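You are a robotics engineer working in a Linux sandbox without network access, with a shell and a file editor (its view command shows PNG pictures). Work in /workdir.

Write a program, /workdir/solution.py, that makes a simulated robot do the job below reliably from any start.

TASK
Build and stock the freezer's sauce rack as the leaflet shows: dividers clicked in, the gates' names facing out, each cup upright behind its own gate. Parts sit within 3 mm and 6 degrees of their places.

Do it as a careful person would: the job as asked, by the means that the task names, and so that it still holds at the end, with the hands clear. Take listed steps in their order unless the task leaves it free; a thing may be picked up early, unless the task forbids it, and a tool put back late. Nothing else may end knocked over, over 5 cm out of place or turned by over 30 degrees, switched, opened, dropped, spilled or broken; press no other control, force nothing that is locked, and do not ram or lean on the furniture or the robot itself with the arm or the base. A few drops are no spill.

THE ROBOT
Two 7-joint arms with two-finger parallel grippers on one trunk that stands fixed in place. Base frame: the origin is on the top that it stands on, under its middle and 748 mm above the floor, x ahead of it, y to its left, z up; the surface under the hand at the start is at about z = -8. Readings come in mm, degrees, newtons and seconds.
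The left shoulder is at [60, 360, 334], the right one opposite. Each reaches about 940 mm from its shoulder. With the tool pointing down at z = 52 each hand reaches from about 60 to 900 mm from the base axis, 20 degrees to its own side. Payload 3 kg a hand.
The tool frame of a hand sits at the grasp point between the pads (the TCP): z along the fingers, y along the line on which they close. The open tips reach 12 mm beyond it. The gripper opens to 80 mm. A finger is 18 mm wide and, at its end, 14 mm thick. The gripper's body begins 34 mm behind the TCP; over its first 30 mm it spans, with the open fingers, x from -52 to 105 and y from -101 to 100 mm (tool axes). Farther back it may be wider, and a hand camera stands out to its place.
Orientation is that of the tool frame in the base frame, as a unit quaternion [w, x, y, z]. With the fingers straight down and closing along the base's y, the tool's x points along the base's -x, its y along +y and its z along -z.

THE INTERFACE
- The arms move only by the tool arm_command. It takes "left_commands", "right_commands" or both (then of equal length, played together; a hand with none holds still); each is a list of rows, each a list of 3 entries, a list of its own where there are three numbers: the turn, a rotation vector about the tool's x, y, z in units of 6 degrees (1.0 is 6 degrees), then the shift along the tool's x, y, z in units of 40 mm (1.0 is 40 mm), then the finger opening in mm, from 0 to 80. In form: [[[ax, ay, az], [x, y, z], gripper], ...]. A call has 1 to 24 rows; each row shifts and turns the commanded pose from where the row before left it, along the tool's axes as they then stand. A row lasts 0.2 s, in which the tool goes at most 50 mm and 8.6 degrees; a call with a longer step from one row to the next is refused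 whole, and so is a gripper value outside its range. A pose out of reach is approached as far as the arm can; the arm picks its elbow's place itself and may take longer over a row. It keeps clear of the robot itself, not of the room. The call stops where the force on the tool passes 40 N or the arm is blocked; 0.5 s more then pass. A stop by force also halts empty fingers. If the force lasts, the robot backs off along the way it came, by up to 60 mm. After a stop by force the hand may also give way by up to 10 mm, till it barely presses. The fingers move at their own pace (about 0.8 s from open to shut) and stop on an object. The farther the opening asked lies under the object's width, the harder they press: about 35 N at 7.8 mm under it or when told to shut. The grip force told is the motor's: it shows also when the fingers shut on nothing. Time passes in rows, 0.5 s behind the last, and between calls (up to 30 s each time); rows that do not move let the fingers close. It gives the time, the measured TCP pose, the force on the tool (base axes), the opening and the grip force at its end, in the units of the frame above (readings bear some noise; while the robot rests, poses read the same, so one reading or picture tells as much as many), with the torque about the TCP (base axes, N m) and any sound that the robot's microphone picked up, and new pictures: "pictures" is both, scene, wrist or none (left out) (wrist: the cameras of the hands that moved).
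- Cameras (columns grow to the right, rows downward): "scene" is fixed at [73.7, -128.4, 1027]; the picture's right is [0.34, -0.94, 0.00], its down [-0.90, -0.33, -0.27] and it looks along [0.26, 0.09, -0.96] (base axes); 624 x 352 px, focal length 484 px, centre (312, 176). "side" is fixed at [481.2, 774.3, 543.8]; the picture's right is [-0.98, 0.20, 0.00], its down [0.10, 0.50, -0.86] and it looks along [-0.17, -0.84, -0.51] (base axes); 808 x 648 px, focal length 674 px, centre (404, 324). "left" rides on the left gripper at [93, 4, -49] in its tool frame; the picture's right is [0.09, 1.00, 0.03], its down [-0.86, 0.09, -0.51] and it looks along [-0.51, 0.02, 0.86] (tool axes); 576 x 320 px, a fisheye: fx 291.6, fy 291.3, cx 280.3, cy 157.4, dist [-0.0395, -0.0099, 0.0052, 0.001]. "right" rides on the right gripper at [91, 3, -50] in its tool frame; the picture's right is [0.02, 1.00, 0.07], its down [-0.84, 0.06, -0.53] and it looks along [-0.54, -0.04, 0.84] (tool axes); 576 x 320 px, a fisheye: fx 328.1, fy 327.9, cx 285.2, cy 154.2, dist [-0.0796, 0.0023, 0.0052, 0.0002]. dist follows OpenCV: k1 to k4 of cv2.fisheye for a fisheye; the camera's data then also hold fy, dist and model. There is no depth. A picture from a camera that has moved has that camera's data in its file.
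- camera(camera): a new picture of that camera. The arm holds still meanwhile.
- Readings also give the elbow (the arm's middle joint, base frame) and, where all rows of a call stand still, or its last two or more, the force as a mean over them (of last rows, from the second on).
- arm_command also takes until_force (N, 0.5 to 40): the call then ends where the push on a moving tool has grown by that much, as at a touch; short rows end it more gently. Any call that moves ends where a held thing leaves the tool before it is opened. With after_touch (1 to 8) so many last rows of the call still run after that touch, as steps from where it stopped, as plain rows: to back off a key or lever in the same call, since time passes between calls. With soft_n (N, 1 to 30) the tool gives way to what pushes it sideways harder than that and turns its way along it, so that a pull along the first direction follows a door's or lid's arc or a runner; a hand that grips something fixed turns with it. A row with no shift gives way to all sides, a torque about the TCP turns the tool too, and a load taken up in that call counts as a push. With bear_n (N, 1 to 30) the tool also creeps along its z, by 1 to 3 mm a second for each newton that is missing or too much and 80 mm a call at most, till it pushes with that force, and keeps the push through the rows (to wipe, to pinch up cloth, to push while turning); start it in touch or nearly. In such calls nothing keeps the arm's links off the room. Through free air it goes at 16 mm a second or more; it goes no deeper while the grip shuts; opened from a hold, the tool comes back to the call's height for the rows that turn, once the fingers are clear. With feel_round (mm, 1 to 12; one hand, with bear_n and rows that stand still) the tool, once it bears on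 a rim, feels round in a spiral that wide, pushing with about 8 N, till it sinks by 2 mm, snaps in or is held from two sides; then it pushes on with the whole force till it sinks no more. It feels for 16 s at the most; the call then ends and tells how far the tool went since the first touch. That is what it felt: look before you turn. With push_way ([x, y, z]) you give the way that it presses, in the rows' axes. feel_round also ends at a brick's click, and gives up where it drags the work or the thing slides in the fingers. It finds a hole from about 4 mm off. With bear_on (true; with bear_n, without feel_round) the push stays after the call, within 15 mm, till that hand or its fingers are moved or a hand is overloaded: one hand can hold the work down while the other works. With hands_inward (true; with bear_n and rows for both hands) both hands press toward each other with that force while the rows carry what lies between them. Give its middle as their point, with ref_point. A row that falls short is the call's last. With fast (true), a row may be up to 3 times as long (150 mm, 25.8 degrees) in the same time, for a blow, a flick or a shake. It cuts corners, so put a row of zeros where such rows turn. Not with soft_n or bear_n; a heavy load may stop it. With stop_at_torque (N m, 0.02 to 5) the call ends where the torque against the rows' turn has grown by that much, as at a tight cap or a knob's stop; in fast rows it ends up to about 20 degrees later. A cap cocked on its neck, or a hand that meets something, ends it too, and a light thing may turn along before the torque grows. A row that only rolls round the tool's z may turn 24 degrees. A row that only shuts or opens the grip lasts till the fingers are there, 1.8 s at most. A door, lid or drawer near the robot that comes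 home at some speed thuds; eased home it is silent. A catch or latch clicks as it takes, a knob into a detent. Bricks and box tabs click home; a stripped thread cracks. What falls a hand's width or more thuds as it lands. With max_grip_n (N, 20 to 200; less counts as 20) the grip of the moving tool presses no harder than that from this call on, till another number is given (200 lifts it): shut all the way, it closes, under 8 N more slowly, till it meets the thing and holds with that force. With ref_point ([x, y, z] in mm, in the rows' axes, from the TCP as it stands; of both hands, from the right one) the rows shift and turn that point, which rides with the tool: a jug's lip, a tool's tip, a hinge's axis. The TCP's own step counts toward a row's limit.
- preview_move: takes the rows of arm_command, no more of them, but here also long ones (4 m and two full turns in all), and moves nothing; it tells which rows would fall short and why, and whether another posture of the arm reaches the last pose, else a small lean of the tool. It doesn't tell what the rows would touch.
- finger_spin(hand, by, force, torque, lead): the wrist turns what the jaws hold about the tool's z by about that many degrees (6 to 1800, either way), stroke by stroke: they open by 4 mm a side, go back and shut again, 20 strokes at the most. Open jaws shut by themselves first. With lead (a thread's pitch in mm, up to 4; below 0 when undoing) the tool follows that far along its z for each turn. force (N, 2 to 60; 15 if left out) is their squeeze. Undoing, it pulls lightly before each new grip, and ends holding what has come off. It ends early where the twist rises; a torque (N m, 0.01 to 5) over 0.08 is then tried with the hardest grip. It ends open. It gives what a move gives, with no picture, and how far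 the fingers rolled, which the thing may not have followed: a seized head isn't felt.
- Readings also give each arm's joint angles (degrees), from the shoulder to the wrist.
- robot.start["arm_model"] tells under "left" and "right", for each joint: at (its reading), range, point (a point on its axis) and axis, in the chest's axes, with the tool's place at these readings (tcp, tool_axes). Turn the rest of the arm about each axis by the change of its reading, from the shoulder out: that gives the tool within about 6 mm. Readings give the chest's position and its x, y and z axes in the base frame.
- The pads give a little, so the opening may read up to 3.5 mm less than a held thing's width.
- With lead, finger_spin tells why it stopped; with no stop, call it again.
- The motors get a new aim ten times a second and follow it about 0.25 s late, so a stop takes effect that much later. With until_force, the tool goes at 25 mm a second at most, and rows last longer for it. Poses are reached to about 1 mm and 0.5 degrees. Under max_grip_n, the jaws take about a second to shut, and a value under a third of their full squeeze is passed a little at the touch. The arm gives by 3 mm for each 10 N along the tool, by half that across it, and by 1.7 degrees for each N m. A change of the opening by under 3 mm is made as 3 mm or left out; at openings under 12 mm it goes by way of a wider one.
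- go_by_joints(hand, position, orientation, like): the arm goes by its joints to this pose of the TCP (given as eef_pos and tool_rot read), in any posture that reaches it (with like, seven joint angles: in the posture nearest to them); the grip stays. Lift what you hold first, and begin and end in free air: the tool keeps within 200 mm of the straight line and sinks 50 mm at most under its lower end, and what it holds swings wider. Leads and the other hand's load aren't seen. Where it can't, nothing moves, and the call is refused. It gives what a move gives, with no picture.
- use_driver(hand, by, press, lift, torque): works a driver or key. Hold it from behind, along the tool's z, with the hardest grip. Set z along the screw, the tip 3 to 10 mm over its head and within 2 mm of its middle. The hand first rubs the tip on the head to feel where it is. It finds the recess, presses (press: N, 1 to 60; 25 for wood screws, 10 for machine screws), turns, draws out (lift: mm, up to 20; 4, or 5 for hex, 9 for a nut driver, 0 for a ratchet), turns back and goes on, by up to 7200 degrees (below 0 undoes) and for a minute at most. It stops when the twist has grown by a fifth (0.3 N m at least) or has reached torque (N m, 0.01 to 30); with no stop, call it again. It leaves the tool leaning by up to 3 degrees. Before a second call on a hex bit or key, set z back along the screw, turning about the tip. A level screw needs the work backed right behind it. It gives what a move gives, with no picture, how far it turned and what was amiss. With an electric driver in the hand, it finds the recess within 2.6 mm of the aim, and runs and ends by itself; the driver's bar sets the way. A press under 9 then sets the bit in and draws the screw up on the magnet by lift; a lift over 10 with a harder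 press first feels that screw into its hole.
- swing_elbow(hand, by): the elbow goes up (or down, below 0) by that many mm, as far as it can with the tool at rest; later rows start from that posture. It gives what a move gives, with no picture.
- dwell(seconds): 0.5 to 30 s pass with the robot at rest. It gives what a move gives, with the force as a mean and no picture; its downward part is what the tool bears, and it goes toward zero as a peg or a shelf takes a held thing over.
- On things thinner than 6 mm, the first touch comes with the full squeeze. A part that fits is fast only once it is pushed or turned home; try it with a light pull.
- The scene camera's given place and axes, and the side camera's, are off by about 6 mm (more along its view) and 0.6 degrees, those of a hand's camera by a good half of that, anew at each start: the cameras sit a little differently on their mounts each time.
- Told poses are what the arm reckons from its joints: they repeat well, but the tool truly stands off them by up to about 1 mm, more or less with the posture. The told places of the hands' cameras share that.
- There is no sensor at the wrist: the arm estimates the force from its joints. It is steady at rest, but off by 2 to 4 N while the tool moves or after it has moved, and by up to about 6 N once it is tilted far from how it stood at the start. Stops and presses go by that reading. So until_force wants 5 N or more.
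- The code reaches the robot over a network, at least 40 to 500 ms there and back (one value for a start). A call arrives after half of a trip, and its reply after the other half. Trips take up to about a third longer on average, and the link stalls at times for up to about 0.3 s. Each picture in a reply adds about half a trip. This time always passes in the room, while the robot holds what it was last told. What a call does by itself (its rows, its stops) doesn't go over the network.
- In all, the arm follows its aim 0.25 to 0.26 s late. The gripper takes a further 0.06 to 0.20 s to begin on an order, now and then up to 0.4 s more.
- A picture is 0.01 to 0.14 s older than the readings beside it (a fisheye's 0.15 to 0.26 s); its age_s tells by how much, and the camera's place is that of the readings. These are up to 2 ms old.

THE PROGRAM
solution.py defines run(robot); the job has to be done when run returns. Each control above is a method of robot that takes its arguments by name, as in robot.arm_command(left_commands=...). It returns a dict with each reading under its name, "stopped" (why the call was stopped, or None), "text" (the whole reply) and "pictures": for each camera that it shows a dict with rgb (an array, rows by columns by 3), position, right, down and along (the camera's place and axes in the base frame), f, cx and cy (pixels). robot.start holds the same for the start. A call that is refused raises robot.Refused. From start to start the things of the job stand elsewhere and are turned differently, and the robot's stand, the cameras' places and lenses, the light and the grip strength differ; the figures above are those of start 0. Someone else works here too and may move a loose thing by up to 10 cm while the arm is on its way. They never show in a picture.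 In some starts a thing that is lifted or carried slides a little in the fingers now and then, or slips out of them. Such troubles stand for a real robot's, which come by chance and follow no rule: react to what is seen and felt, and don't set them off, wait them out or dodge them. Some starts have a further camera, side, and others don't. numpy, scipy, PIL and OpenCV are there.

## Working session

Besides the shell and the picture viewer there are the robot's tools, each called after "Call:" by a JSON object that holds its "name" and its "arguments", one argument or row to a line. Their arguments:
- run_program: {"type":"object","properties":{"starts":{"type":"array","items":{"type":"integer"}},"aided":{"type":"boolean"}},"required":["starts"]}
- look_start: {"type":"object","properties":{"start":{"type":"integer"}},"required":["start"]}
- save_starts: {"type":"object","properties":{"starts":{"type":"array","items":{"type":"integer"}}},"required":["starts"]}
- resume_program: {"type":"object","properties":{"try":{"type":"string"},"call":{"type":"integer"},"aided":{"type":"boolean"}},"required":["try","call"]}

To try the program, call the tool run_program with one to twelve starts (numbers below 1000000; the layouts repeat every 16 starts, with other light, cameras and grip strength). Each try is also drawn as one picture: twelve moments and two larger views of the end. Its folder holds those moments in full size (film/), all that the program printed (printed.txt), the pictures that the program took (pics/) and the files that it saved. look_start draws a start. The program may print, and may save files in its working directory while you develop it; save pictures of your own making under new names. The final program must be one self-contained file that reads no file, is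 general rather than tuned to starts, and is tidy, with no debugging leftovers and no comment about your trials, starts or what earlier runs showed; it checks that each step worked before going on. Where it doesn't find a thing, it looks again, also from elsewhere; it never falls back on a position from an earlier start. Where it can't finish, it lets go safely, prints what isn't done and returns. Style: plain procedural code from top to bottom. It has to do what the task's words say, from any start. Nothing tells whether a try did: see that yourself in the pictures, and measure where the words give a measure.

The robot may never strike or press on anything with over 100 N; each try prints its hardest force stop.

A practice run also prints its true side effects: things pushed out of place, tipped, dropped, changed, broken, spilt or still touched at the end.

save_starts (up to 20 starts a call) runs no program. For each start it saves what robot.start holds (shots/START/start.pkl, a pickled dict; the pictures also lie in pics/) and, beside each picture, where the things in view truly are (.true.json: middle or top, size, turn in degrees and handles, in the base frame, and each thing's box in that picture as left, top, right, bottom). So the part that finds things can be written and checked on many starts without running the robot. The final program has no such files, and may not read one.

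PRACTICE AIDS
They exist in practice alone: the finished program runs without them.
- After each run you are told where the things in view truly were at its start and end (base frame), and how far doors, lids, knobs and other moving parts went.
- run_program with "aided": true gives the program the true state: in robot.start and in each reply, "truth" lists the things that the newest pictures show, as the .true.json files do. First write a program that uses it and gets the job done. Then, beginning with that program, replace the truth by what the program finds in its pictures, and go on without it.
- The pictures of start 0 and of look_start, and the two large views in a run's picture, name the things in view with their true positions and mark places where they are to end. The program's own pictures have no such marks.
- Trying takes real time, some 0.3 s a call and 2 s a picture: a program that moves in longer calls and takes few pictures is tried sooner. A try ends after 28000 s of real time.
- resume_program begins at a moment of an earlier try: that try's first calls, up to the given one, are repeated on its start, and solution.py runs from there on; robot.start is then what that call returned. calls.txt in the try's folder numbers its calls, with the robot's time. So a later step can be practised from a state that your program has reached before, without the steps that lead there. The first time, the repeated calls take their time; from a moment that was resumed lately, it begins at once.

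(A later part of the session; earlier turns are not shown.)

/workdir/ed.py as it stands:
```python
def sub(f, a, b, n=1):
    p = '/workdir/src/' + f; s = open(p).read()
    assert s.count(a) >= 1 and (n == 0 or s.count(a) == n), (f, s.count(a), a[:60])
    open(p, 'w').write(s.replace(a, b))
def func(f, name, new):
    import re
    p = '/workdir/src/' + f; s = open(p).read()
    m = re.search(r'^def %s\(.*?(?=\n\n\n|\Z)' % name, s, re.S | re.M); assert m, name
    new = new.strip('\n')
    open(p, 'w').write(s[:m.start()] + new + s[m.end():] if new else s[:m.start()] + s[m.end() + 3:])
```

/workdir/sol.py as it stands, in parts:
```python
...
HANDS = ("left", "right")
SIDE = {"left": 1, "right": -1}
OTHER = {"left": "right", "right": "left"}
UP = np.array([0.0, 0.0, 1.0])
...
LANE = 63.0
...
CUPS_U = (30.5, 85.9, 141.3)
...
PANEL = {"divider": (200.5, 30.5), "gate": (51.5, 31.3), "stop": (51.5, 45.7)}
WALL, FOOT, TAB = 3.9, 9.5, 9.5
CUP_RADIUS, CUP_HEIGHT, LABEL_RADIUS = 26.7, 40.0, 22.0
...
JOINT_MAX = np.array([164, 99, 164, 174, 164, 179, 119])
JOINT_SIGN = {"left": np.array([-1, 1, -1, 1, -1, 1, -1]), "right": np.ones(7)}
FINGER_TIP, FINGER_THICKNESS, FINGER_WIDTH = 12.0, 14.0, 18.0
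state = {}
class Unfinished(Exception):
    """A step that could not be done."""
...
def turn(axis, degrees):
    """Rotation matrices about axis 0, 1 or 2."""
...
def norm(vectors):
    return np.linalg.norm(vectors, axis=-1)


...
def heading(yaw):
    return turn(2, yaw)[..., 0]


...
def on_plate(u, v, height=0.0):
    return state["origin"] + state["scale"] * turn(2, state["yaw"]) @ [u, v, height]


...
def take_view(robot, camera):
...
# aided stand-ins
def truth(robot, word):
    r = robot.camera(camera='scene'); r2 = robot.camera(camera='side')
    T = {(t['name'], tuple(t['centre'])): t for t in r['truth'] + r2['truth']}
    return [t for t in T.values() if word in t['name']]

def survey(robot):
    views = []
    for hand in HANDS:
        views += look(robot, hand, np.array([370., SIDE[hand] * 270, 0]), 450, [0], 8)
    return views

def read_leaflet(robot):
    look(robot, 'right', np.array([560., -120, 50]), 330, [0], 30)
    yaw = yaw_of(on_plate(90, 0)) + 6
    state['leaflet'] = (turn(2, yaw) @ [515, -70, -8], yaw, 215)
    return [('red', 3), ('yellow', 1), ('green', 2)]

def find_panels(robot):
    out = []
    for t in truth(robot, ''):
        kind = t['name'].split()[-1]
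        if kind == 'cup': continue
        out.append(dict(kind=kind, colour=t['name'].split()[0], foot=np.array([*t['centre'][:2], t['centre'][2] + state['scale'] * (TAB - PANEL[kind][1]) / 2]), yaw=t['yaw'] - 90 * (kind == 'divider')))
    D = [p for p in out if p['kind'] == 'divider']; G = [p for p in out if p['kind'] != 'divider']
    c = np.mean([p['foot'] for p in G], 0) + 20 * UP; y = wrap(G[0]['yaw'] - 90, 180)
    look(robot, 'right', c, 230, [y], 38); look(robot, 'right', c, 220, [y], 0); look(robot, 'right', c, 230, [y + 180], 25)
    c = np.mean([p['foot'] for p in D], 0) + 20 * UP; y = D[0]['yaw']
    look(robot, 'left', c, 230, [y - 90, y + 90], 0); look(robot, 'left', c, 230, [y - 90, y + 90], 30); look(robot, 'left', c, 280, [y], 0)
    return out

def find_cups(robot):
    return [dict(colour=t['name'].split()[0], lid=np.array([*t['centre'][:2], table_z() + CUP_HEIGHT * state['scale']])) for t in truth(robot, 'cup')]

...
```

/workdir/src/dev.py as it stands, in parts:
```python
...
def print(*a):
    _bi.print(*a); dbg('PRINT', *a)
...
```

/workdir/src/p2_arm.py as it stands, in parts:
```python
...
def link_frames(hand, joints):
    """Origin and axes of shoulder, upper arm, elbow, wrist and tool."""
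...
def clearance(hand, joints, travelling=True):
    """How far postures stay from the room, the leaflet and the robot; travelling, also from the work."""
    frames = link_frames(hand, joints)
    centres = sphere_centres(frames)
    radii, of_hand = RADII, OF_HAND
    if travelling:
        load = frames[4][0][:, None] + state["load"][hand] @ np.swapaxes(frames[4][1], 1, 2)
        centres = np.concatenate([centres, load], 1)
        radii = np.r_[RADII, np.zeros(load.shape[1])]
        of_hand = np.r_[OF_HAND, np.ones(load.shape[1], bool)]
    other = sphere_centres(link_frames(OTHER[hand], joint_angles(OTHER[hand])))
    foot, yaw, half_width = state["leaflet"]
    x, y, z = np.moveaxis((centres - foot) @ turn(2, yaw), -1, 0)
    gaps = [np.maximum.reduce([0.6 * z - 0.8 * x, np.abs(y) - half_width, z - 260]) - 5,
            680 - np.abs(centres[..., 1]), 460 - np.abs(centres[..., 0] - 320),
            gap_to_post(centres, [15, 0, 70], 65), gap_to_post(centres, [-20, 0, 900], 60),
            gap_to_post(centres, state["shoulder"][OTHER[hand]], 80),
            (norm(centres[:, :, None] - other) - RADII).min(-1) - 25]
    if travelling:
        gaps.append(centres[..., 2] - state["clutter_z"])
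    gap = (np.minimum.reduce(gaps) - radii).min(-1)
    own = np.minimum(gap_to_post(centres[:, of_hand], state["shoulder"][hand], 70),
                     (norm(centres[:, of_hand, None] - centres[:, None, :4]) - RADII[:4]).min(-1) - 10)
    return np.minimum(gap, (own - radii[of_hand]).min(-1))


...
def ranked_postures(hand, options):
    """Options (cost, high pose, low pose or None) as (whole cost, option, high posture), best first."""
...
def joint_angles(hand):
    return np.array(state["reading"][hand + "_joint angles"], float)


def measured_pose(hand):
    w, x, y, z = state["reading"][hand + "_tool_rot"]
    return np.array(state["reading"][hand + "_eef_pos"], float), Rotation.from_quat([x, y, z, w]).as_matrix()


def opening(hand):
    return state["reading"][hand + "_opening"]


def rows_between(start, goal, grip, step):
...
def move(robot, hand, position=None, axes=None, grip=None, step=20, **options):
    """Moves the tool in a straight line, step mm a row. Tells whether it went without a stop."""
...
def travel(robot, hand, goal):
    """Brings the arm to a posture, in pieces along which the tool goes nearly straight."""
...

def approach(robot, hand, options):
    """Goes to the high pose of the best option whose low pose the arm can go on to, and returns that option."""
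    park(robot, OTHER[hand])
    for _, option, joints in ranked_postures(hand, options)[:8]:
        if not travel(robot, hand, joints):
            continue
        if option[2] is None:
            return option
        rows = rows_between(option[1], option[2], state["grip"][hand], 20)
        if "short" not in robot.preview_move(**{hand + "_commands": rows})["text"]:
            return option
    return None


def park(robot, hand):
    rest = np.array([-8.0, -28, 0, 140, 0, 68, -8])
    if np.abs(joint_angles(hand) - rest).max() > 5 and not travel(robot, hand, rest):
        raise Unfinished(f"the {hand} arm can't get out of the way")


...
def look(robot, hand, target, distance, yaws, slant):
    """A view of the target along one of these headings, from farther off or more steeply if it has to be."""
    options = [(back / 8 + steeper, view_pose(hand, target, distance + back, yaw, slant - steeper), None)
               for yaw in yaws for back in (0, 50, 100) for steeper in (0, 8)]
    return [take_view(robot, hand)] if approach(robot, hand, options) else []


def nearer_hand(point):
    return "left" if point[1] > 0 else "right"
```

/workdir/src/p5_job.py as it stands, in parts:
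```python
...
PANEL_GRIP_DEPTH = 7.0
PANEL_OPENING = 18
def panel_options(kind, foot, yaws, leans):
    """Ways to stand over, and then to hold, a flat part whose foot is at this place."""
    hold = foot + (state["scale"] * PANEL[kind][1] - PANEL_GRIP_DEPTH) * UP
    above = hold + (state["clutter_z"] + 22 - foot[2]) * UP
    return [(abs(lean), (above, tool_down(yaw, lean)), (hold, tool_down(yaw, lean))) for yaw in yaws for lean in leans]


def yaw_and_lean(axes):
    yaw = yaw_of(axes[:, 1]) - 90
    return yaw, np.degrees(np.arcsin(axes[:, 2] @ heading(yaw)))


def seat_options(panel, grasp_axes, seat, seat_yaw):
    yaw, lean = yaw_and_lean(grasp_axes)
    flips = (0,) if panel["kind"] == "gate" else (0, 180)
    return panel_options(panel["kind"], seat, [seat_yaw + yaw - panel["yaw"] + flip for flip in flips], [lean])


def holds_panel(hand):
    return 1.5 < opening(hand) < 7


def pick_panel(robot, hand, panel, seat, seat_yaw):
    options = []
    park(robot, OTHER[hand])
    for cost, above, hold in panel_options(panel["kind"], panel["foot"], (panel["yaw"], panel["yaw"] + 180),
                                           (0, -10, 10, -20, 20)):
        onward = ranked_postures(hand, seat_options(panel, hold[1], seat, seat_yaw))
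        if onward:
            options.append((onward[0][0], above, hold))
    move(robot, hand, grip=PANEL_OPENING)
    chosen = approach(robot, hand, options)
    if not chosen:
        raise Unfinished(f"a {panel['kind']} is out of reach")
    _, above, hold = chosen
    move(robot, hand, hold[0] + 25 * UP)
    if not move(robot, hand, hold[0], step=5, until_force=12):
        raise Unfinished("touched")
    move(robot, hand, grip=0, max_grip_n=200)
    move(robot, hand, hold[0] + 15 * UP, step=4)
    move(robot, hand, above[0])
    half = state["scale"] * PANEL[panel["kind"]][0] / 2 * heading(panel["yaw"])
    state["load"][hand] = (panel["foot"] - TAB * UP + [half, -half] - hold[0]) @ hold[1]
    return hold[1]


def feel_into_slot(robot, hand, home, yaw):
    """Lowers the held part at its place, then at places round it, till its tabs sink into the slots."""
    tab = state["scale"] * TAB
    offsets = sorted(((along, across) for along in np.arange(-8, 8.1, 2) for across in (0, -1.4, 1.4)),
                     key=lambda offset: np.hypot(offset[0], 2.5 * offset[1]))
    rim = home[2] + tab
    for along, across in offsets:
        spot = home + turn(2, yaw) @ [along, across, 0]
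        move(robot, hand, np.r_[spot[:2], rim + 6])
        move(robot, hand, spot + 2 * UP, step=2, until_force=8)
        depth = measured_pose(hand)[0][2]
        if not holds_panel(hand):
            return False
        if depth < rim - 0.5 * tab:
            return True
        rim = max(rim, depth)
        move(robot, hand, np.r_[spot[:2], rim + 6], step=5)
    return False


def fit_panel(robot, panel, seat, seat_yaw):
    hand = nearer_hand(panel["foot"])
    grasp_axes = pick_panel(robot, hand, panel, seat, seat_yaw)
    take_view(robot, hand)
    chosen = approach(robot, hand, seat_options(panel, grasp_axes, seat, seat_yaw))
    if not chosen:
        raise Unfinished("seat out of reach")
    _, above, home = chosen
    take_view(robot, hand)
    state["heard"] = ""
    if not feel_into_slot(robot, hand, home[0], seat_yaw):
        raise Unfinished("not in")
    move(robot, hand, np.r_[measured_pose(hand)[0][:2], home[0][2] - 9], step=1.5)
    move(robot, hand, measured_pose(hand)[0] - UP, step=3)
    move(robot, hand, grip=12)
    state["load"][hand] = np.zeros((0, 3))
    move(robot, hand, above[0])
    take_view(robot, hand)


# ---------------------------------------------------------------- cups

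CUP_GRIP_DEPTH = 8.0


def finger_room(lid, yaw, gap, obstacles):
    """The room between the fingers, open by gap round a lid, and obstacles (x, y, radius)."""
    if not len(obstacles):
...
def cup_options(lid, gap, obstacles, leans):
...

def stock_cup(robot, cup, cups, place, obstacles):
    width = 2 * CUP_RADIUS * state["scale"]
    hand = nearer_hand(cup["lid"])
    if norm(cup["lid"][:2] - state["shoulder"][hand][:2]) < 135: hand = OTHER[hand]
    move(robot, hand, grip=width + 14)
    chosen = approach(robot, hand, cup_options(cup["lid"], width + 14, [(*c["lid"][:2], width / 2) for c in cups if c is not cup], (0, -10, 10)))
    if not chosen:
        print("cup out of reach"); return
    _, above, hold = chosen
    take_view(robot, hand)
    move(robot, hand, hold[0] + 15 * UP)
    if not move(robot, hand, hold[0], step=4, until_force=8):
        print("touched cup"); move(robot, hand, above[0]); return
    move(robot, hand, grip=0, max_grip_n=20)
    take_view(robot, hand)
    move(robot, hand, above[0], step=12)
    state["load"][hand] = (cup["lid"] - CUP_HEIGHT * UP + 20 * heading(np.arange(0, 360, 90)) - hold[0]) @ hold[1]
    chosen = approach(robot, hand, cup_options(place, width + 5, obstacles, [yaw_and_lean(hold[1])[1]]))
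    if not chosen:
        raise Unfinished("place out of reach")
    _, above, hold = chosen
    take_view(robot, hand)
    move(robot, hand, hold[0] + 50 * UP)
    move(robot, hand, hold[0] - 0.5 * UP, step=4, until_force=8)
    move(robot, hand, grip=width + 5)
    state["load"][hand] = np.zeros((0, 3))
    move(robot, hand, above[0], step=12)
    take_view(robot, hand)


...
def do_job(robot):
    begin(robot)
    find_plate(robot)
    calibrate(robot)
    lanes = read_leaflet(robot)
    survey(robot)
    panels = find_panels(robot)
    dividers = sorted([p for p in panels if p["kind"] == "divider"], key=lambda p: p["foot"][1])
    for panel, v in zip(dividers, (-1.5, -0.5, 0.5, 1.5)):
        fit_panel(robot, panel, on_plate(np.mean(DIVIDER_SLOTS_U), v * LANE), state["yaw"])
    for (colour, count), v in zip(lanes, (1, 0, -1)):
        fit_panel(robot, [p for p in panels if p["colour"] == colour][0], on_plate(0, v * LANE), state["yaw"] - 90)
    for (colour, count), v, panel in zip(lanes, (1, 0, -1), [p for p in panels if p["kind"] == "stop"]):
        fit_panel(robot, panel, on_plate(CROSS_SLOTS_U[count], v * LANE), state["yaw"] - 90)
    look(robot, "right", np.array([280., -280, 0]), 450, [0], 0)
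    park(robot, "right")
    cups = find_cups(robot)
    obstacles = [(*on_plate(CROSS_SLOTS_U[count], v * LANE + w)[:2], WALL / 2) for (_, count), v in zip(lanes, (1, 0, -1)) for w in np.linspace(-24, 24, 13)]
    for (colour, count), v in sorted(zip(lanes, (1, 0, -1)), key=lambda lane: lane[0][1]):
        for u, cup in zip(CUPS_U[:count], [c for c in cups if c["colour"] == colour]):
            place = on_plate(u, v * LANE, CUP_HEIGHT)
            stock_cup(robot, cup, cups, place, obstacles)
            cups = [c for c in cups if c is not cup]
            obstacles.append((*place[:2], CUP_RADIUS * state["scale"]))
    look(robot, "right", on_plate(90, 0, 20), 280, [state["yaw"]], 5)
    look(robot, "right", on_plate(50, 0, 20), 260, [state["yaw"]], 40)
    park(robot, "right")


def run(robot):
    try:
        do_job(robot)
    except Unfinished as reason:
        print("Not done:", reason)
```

View /workdir/v/a.png

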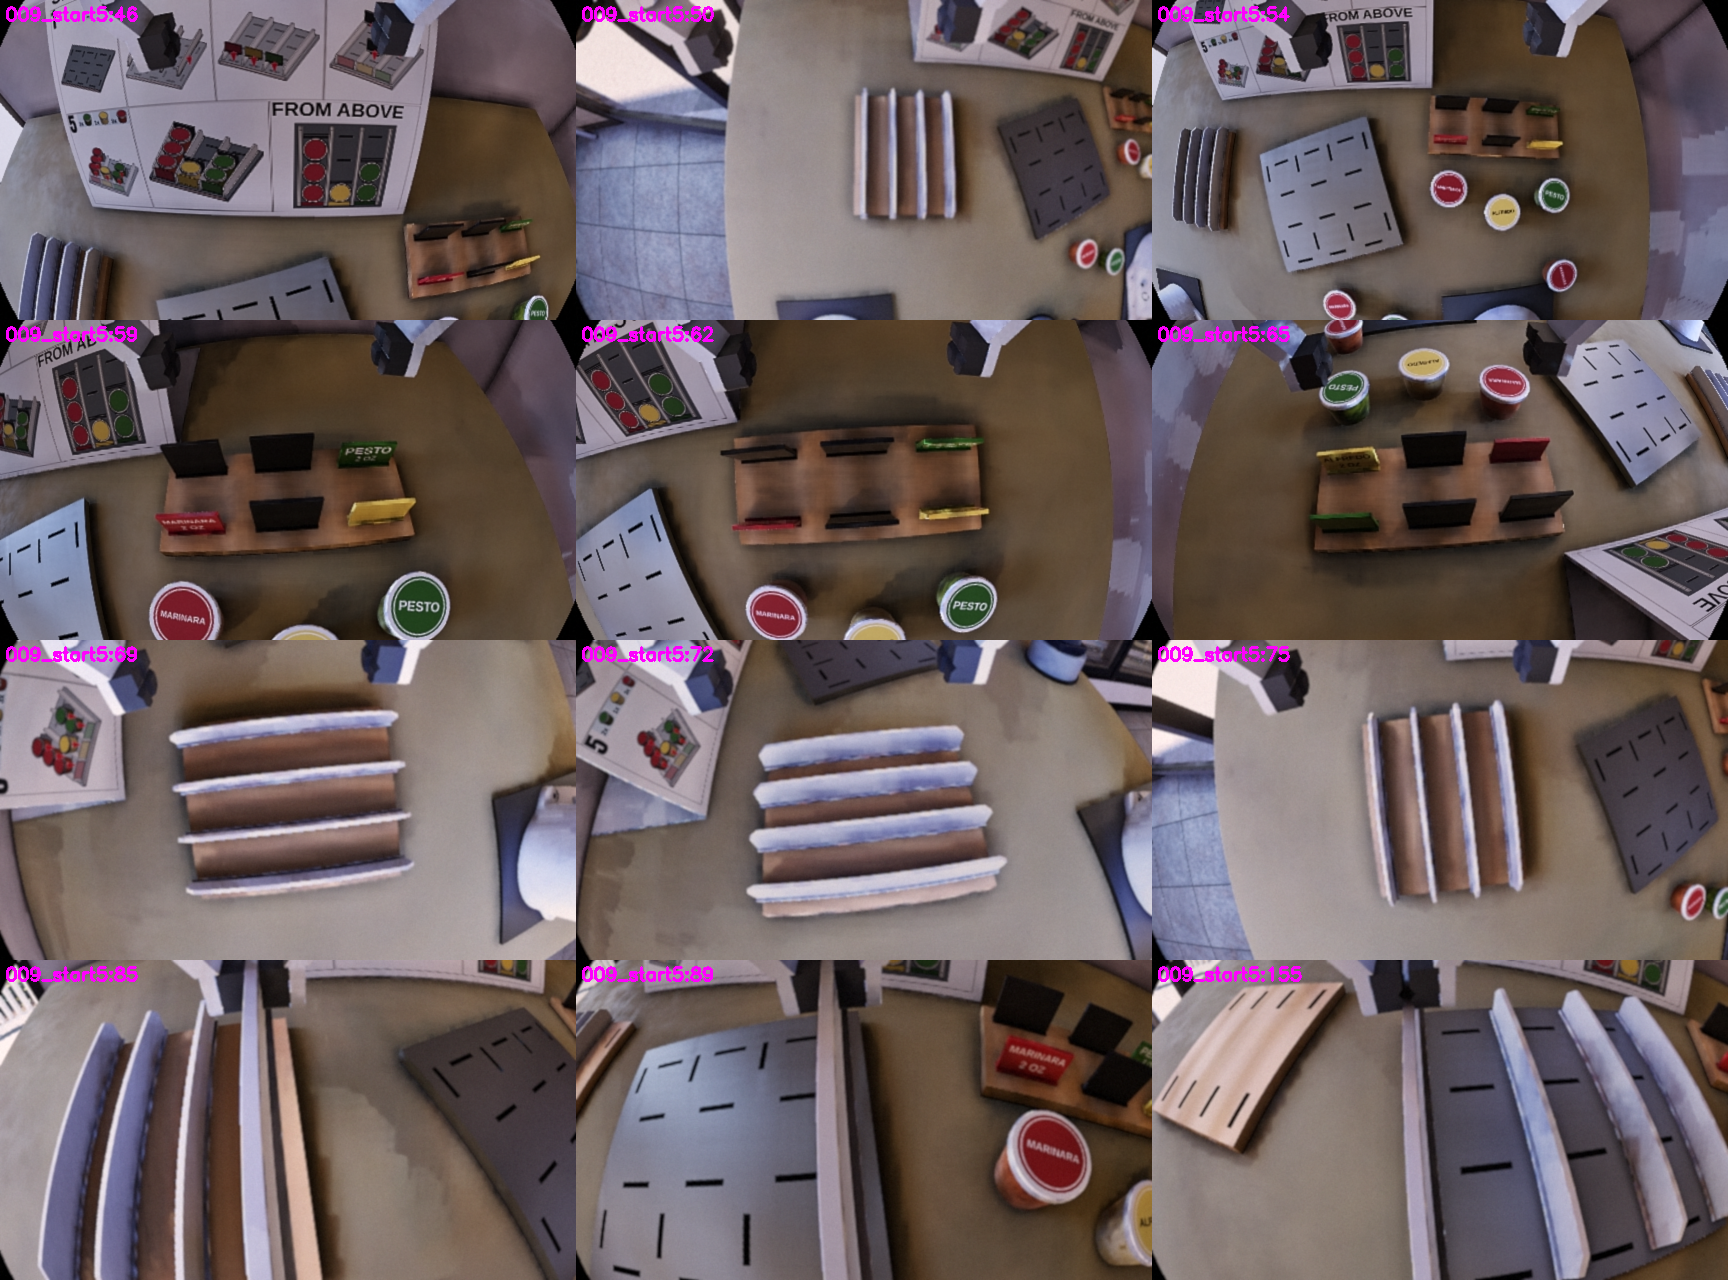

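```bash
cd /workdir; cp -r src src_v1; cat > e1.py <<'E'
from ed import *
sub('p0_head.py','JOINT_SIGN = {','REST = np.array([-8.0, -28, 0, 140, 0, 68, -8])\nJOINT_SIGN = {')
sub('p2_arm.py','link_frames(OTHER[hand], joint_angles(OTHER[hand]))','link_frames(OTHER[hand], REST)')
func('p2_arm.py','park','''
def park(robot, hand):
    if np.abs(joint_angles(hand) - REST).max() > 5 and not travel(robot, hand, REST):
        raise Unfinished(f"the {hand} arm can't get out of the way")
''')
func('p2_arm.py','approach','''
def approach(robot, hands, options, grip=None):
    """Goes to the high pose of the best option whose low pose an arm can go on to; gives hand and poses."""
    ranked = [(cost, hand, option, joints) for hand in hands
              for cost, option, joints in ranked_postures(hand, options)[:6]]
    for _, hand, (_, high, low), joints in sorted(ranked, key=lambda entry: entry[0]):
        park(robot, OTHER[hand])
        if grip not in (None, state["grip"][hand]):
            move(robot, hand, grip=grip)
        if not travel(robot, hand, joints):
            continue
        if low is None or "short" not in robot.preview_move(
                **{hand + "_commands": rows_between(high, low, state["grip"][hand], 20)})["text"]:
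            return hand, high, low
    return None
''')
sub('p2_arm.py','approach(robot, hand, options) else []','approach(robot, [hand], options, None if len(state["load"][hand]) else 80) else []')
func('p5_job.py','pick_panel','''
def pick_panel(robot, panel, seat, seat_yaw):
    options = []
    leans = (0, -10, -20) if panel["kind"] == "divider" else (0, -10)
    for cost, above, hold in panel_options(panel["kind"], panel["foot"], (panel["yaw"], panel["yaw"] + 180), leans):
        onward = ranked_postures(nearer_hand(panel["foot"]), seat_options(panel, hold[1], seat, seat_yaw))
        if onward:
            options.append((onward[0][0], above, hold))
    chosen = approach(robot, [nearer_hand(panel["foot"])], options, PANEL_OPENING)
    if not chosen:
        raise Unfinished(f"a {panel['kind']} is out of reach")
    hand, above, hold = chosen
    take_view(robot, hand)
    move(robot, hand, hold[0] + 25 * UP)
    if not move(robot, hand, hold[0], step=5, until_force=12):
        take_view(robot, hand)
        raise Unfinished("touched")
    move(robot, hand, grip=0, max_grip_n=200)
    move(robot, hand, hold[0] + 15 * UP, step=4)
    move(robot, hand, above[0])
    half = state["scale"] * PANEL[panel["kind"]][0] / 2 * heading(panel["yaw"])
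    state["load"][hand] = (panel["foot"] - TAB * UP + [half, -half] - hold[0]) @ hold[1]
    return hand, hold[1]
''')
func('p5_job.py','feel_into_slot','''
def lower_till_touch(robot, hand, spot, clear_z):
    """Rises to clear_z, goes over the spot and down to it; gives the height at which the held part bears."""
    if state["aim"][hand][0][2] < clear_z:
        move(robot, hand, np.r_[state["aim"][hand][0][:2], clear_z], step=5)
    move(robot, hand, np.r_[spot[:2], clear_z])
    move(robot, hand, spot, step=2, until_force=8)
    return measured_pose(hand)[0][2]


def feel_into_slots(robot, hand, home, yaw):
    """Lowers the held part at its place, then at places round it, till its tabs sink into the slots."""
    tab = state["scale"] * TAB
    first = lower_till_touch(robot, hand, home, home[2] + tab + PANEL_GRIP_DEPTH + FINGER_TIP)
    if first < home[2] + tab / 2:
        return holds_panel(hand)
    # The part may have slid in the fingers, so the height of the plate's top is felt beside the slots.
    inward = np.sign((on_plate(90, 0) - home) @ heading(yaw + 90)) * heading(yaw + 90)
    top = lower_till_touch(robot, hand, home + 5 * inward, first + tab + 4)
    offsets = [(along, across, 0) for along in np.arange(-6, 6.1, 2) for across in (0, -1.4, 1.4, -2.8, 2.8)]
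    for offset in sorted(offsets, key=lambda offset: np.hypot(offset[0], 2 * offset[1])):
        if not holds_panel(hand):
            break
        if lower_till_touch(robot, hand, home + turn(2, yaw) @ offset, top + 5) < top - tab / 2:
            return holds_panel(hand)
    return False
''')
func('p5_job.py','fit_panel','''
def fit_panel(robot, panel, seat, seat_yaw):
    hand, grasp_axes = pick_panel(robot, panel, seat, seat_yaw)
    take_view(robot, hand)
    if not holds_panel(hand):
        raise Unfinished("lost at lift")
    chosen = approach(robot, [hand], seat_options(panel, grasp_axes, seat, seat_yaw))
    take_view(robot, hand)
    if not holds_panel(hand):
        raise Unfinished("lost on way")
    if not chosen:
        raise Unfinished("seat out of reach")
    _, above, home = chosen
    state["heard"] = ""
    if not feel_into_slots(robot, hand, home[0], seat_yaw):
        raise Unfinished("not in")
    bearing = measured_pose(hand)[0]
    for push in (7, 9.5, 11.5) if panel["kind"] == "divider" else (4,):
        move(robot, hand, bearing - push * UP, step=1.5)
        if "snap" in state["heard"]:
            break
    move(robot, hand, measured_pose(hand)[0] - UP, step=3)
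    move(robot, hand, grip=12)
    state["load"][hand] = np.zeros((0, 3))
    move(robot, hand, above[0])
    take_view(robot, hand)
''')
func('p5_job.py','stock_cup','''
def stock_cup(robot, colour, place, obstacles):
    width = 2 * CUP_RADIUS * state["scale"]
    for hand in HANDS:
        park(robot, hand)
    cups = [c for c in find_cups(robot) if norm(c["lid"][:2] - on_plate(90, 0)[:2]) > 110]
    cup = [c for c in cups if c["colour"] == colour][0]
    chosen = approach(robot, HANDS, cup_options(cup["lid"], width + 14, [(*c["lid"][:2], width / 2) for c in cups if c is not cup], (0, -10)), width + 14)
    if not chosen:
        print("cup out of reach"); return
    hand, above, hold = chosen
    take_view(robot, hand)
    if min(norm(t["centre"][:2] - cup["lid"][:2]) for t in robot.rec[-1]["truth"]) > 3:
        print("cup moved", robot.n); return
    move(robot, hand, hold[0] + 15 * UP)
    if not move(robot, hand, hold[0], step=4, until_force=8):
        print("touched cup", robot.n); move(robot, hand, above[0]); return
    move(robot, hand, grip=0, max_grip_n=20)
    move(robot, hand, above[0], step=12)
    if opening(hand) < 40:
        print("lost cup at lift", robot.n); move(robot, hand, above[0]); take_view(robot, hand); return
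    state["load"][hand] = (cup["lid"] - CUP_HEIGHT * UP + 20 * heading(np.arange(0, 360, 90)) - hold[0]) @ hold[1]
    chosen = approach(robot, [hand], cup_options(place, width + 5, obstacles, [yaw_and_lean(hold[1])[1]]))
    take_view(robot, hand)
    if opening(hand) < 40:
        state["load"][hand] = np.zeros((0, 3))
        print("lost cup on way", robot.n); return
    if not chosen:
        raise Unfinished("place out of reach")
    _, above, hold = chosen
    move(robot, hand, hold[0] + 50 * UP)
    move(robot, hand, hold[0] - 0.5 * UP, step=4, until_force=8)
    move(robot, hand, grip=width + 5)
    state["load"][hand] = np.zeros((0, 3))
    move(robot, hand, above[0], step=12)
    take_view(robot, hand)
    return True
''')
s=open('src/p5_job.py').read()
a=s.index('    look(robot, "right", np.array([280., -280, 0])');b=s.index('    obstacles = [(*on_plate(CROSS')
s=s[:a]+s[b:]
a=s.index('        for u, cup in zip(CUPS_U');b=s.index('            obstacles.append')
s=s[:a]+'''        for u in CUPS_U[:count]:
            place = on_plate(u, v * LANE, CUP_HEIGHT)
            any(stock_cup(robot, colour, place, obstacles) for _ in range(3))
'''+s[b:]
s=s.replace('''        print("Not done:", reason)''','''        print("Not done:", reason, robot.n)
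        find_cups(robot)''')
open('src/p5_job.py','w').write(s)
func('aided_find.py','truth','''
def truth(robot, word):
    T = {(t['name'], tuple(t['centre'])): t for c in ('scene', 'side', 'right') if c in state['mount'] for t in robot.camera(camera=c)['truth']}
    return [t for t in T.values() if word in t['name']]

def survey(robot):
    views = []
    for hand in HANDS:
        for x, y, yaw, slant in ((260, 280, 0, 0), (440, 280, 0, 25), (400, 300, 70, 25), (400, 260, -70, 20)):
            views += look(robot, hand, np.array([x, SIDE[hand] * y, 0.]), 420, [SIDE[hand] * yaw], slant)
    return views
'''+'\ndef read_leaflet'+open('src/aided_find.py').read().split('def read_leaflet')[1]+'\n\n')
sub('aided_find.py',"look(robot, 'left', c, 230, [y - 90, y + 90], 0); look(robot, 'left', c, 230, [y - 90, y + 90], 30);","look(robot, 'left', c, 230, [y - 90], 25); look(robot, 'left', c, 230, [y + 90], 25);")
E
python3 e1.py; cat > b.sh <<'E'
cd /workdir
for f in p0_head p1_cam p2_arm p3_plate ${1:-p4_find} p5_job; do cat src/$f.py; echo; echo; done | cat -s > /dev/null
python3 - "$@" <<'P'
import sys
mid=sys.argv[1:] or ['p4_find']
s='\n\n\n'.join(open(f'/workdir/src/{f}.py').read().strip('\n') for f in ['p0_head','p1_cam','p2_arm','p3_plate',*mid,'p5_job'])+'\n'
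open('/workdir/sol.py','w').write(s); open('/workdir/solution.py','w').write(s+open('/workdir/src/dev.py').read())
P
python3 -m pyflakes sol.py 2>/dev/null; python3 -c "import sol"
E
chmod +x b.sh; ./b.sh aided_find
```

```text
(no output)
```

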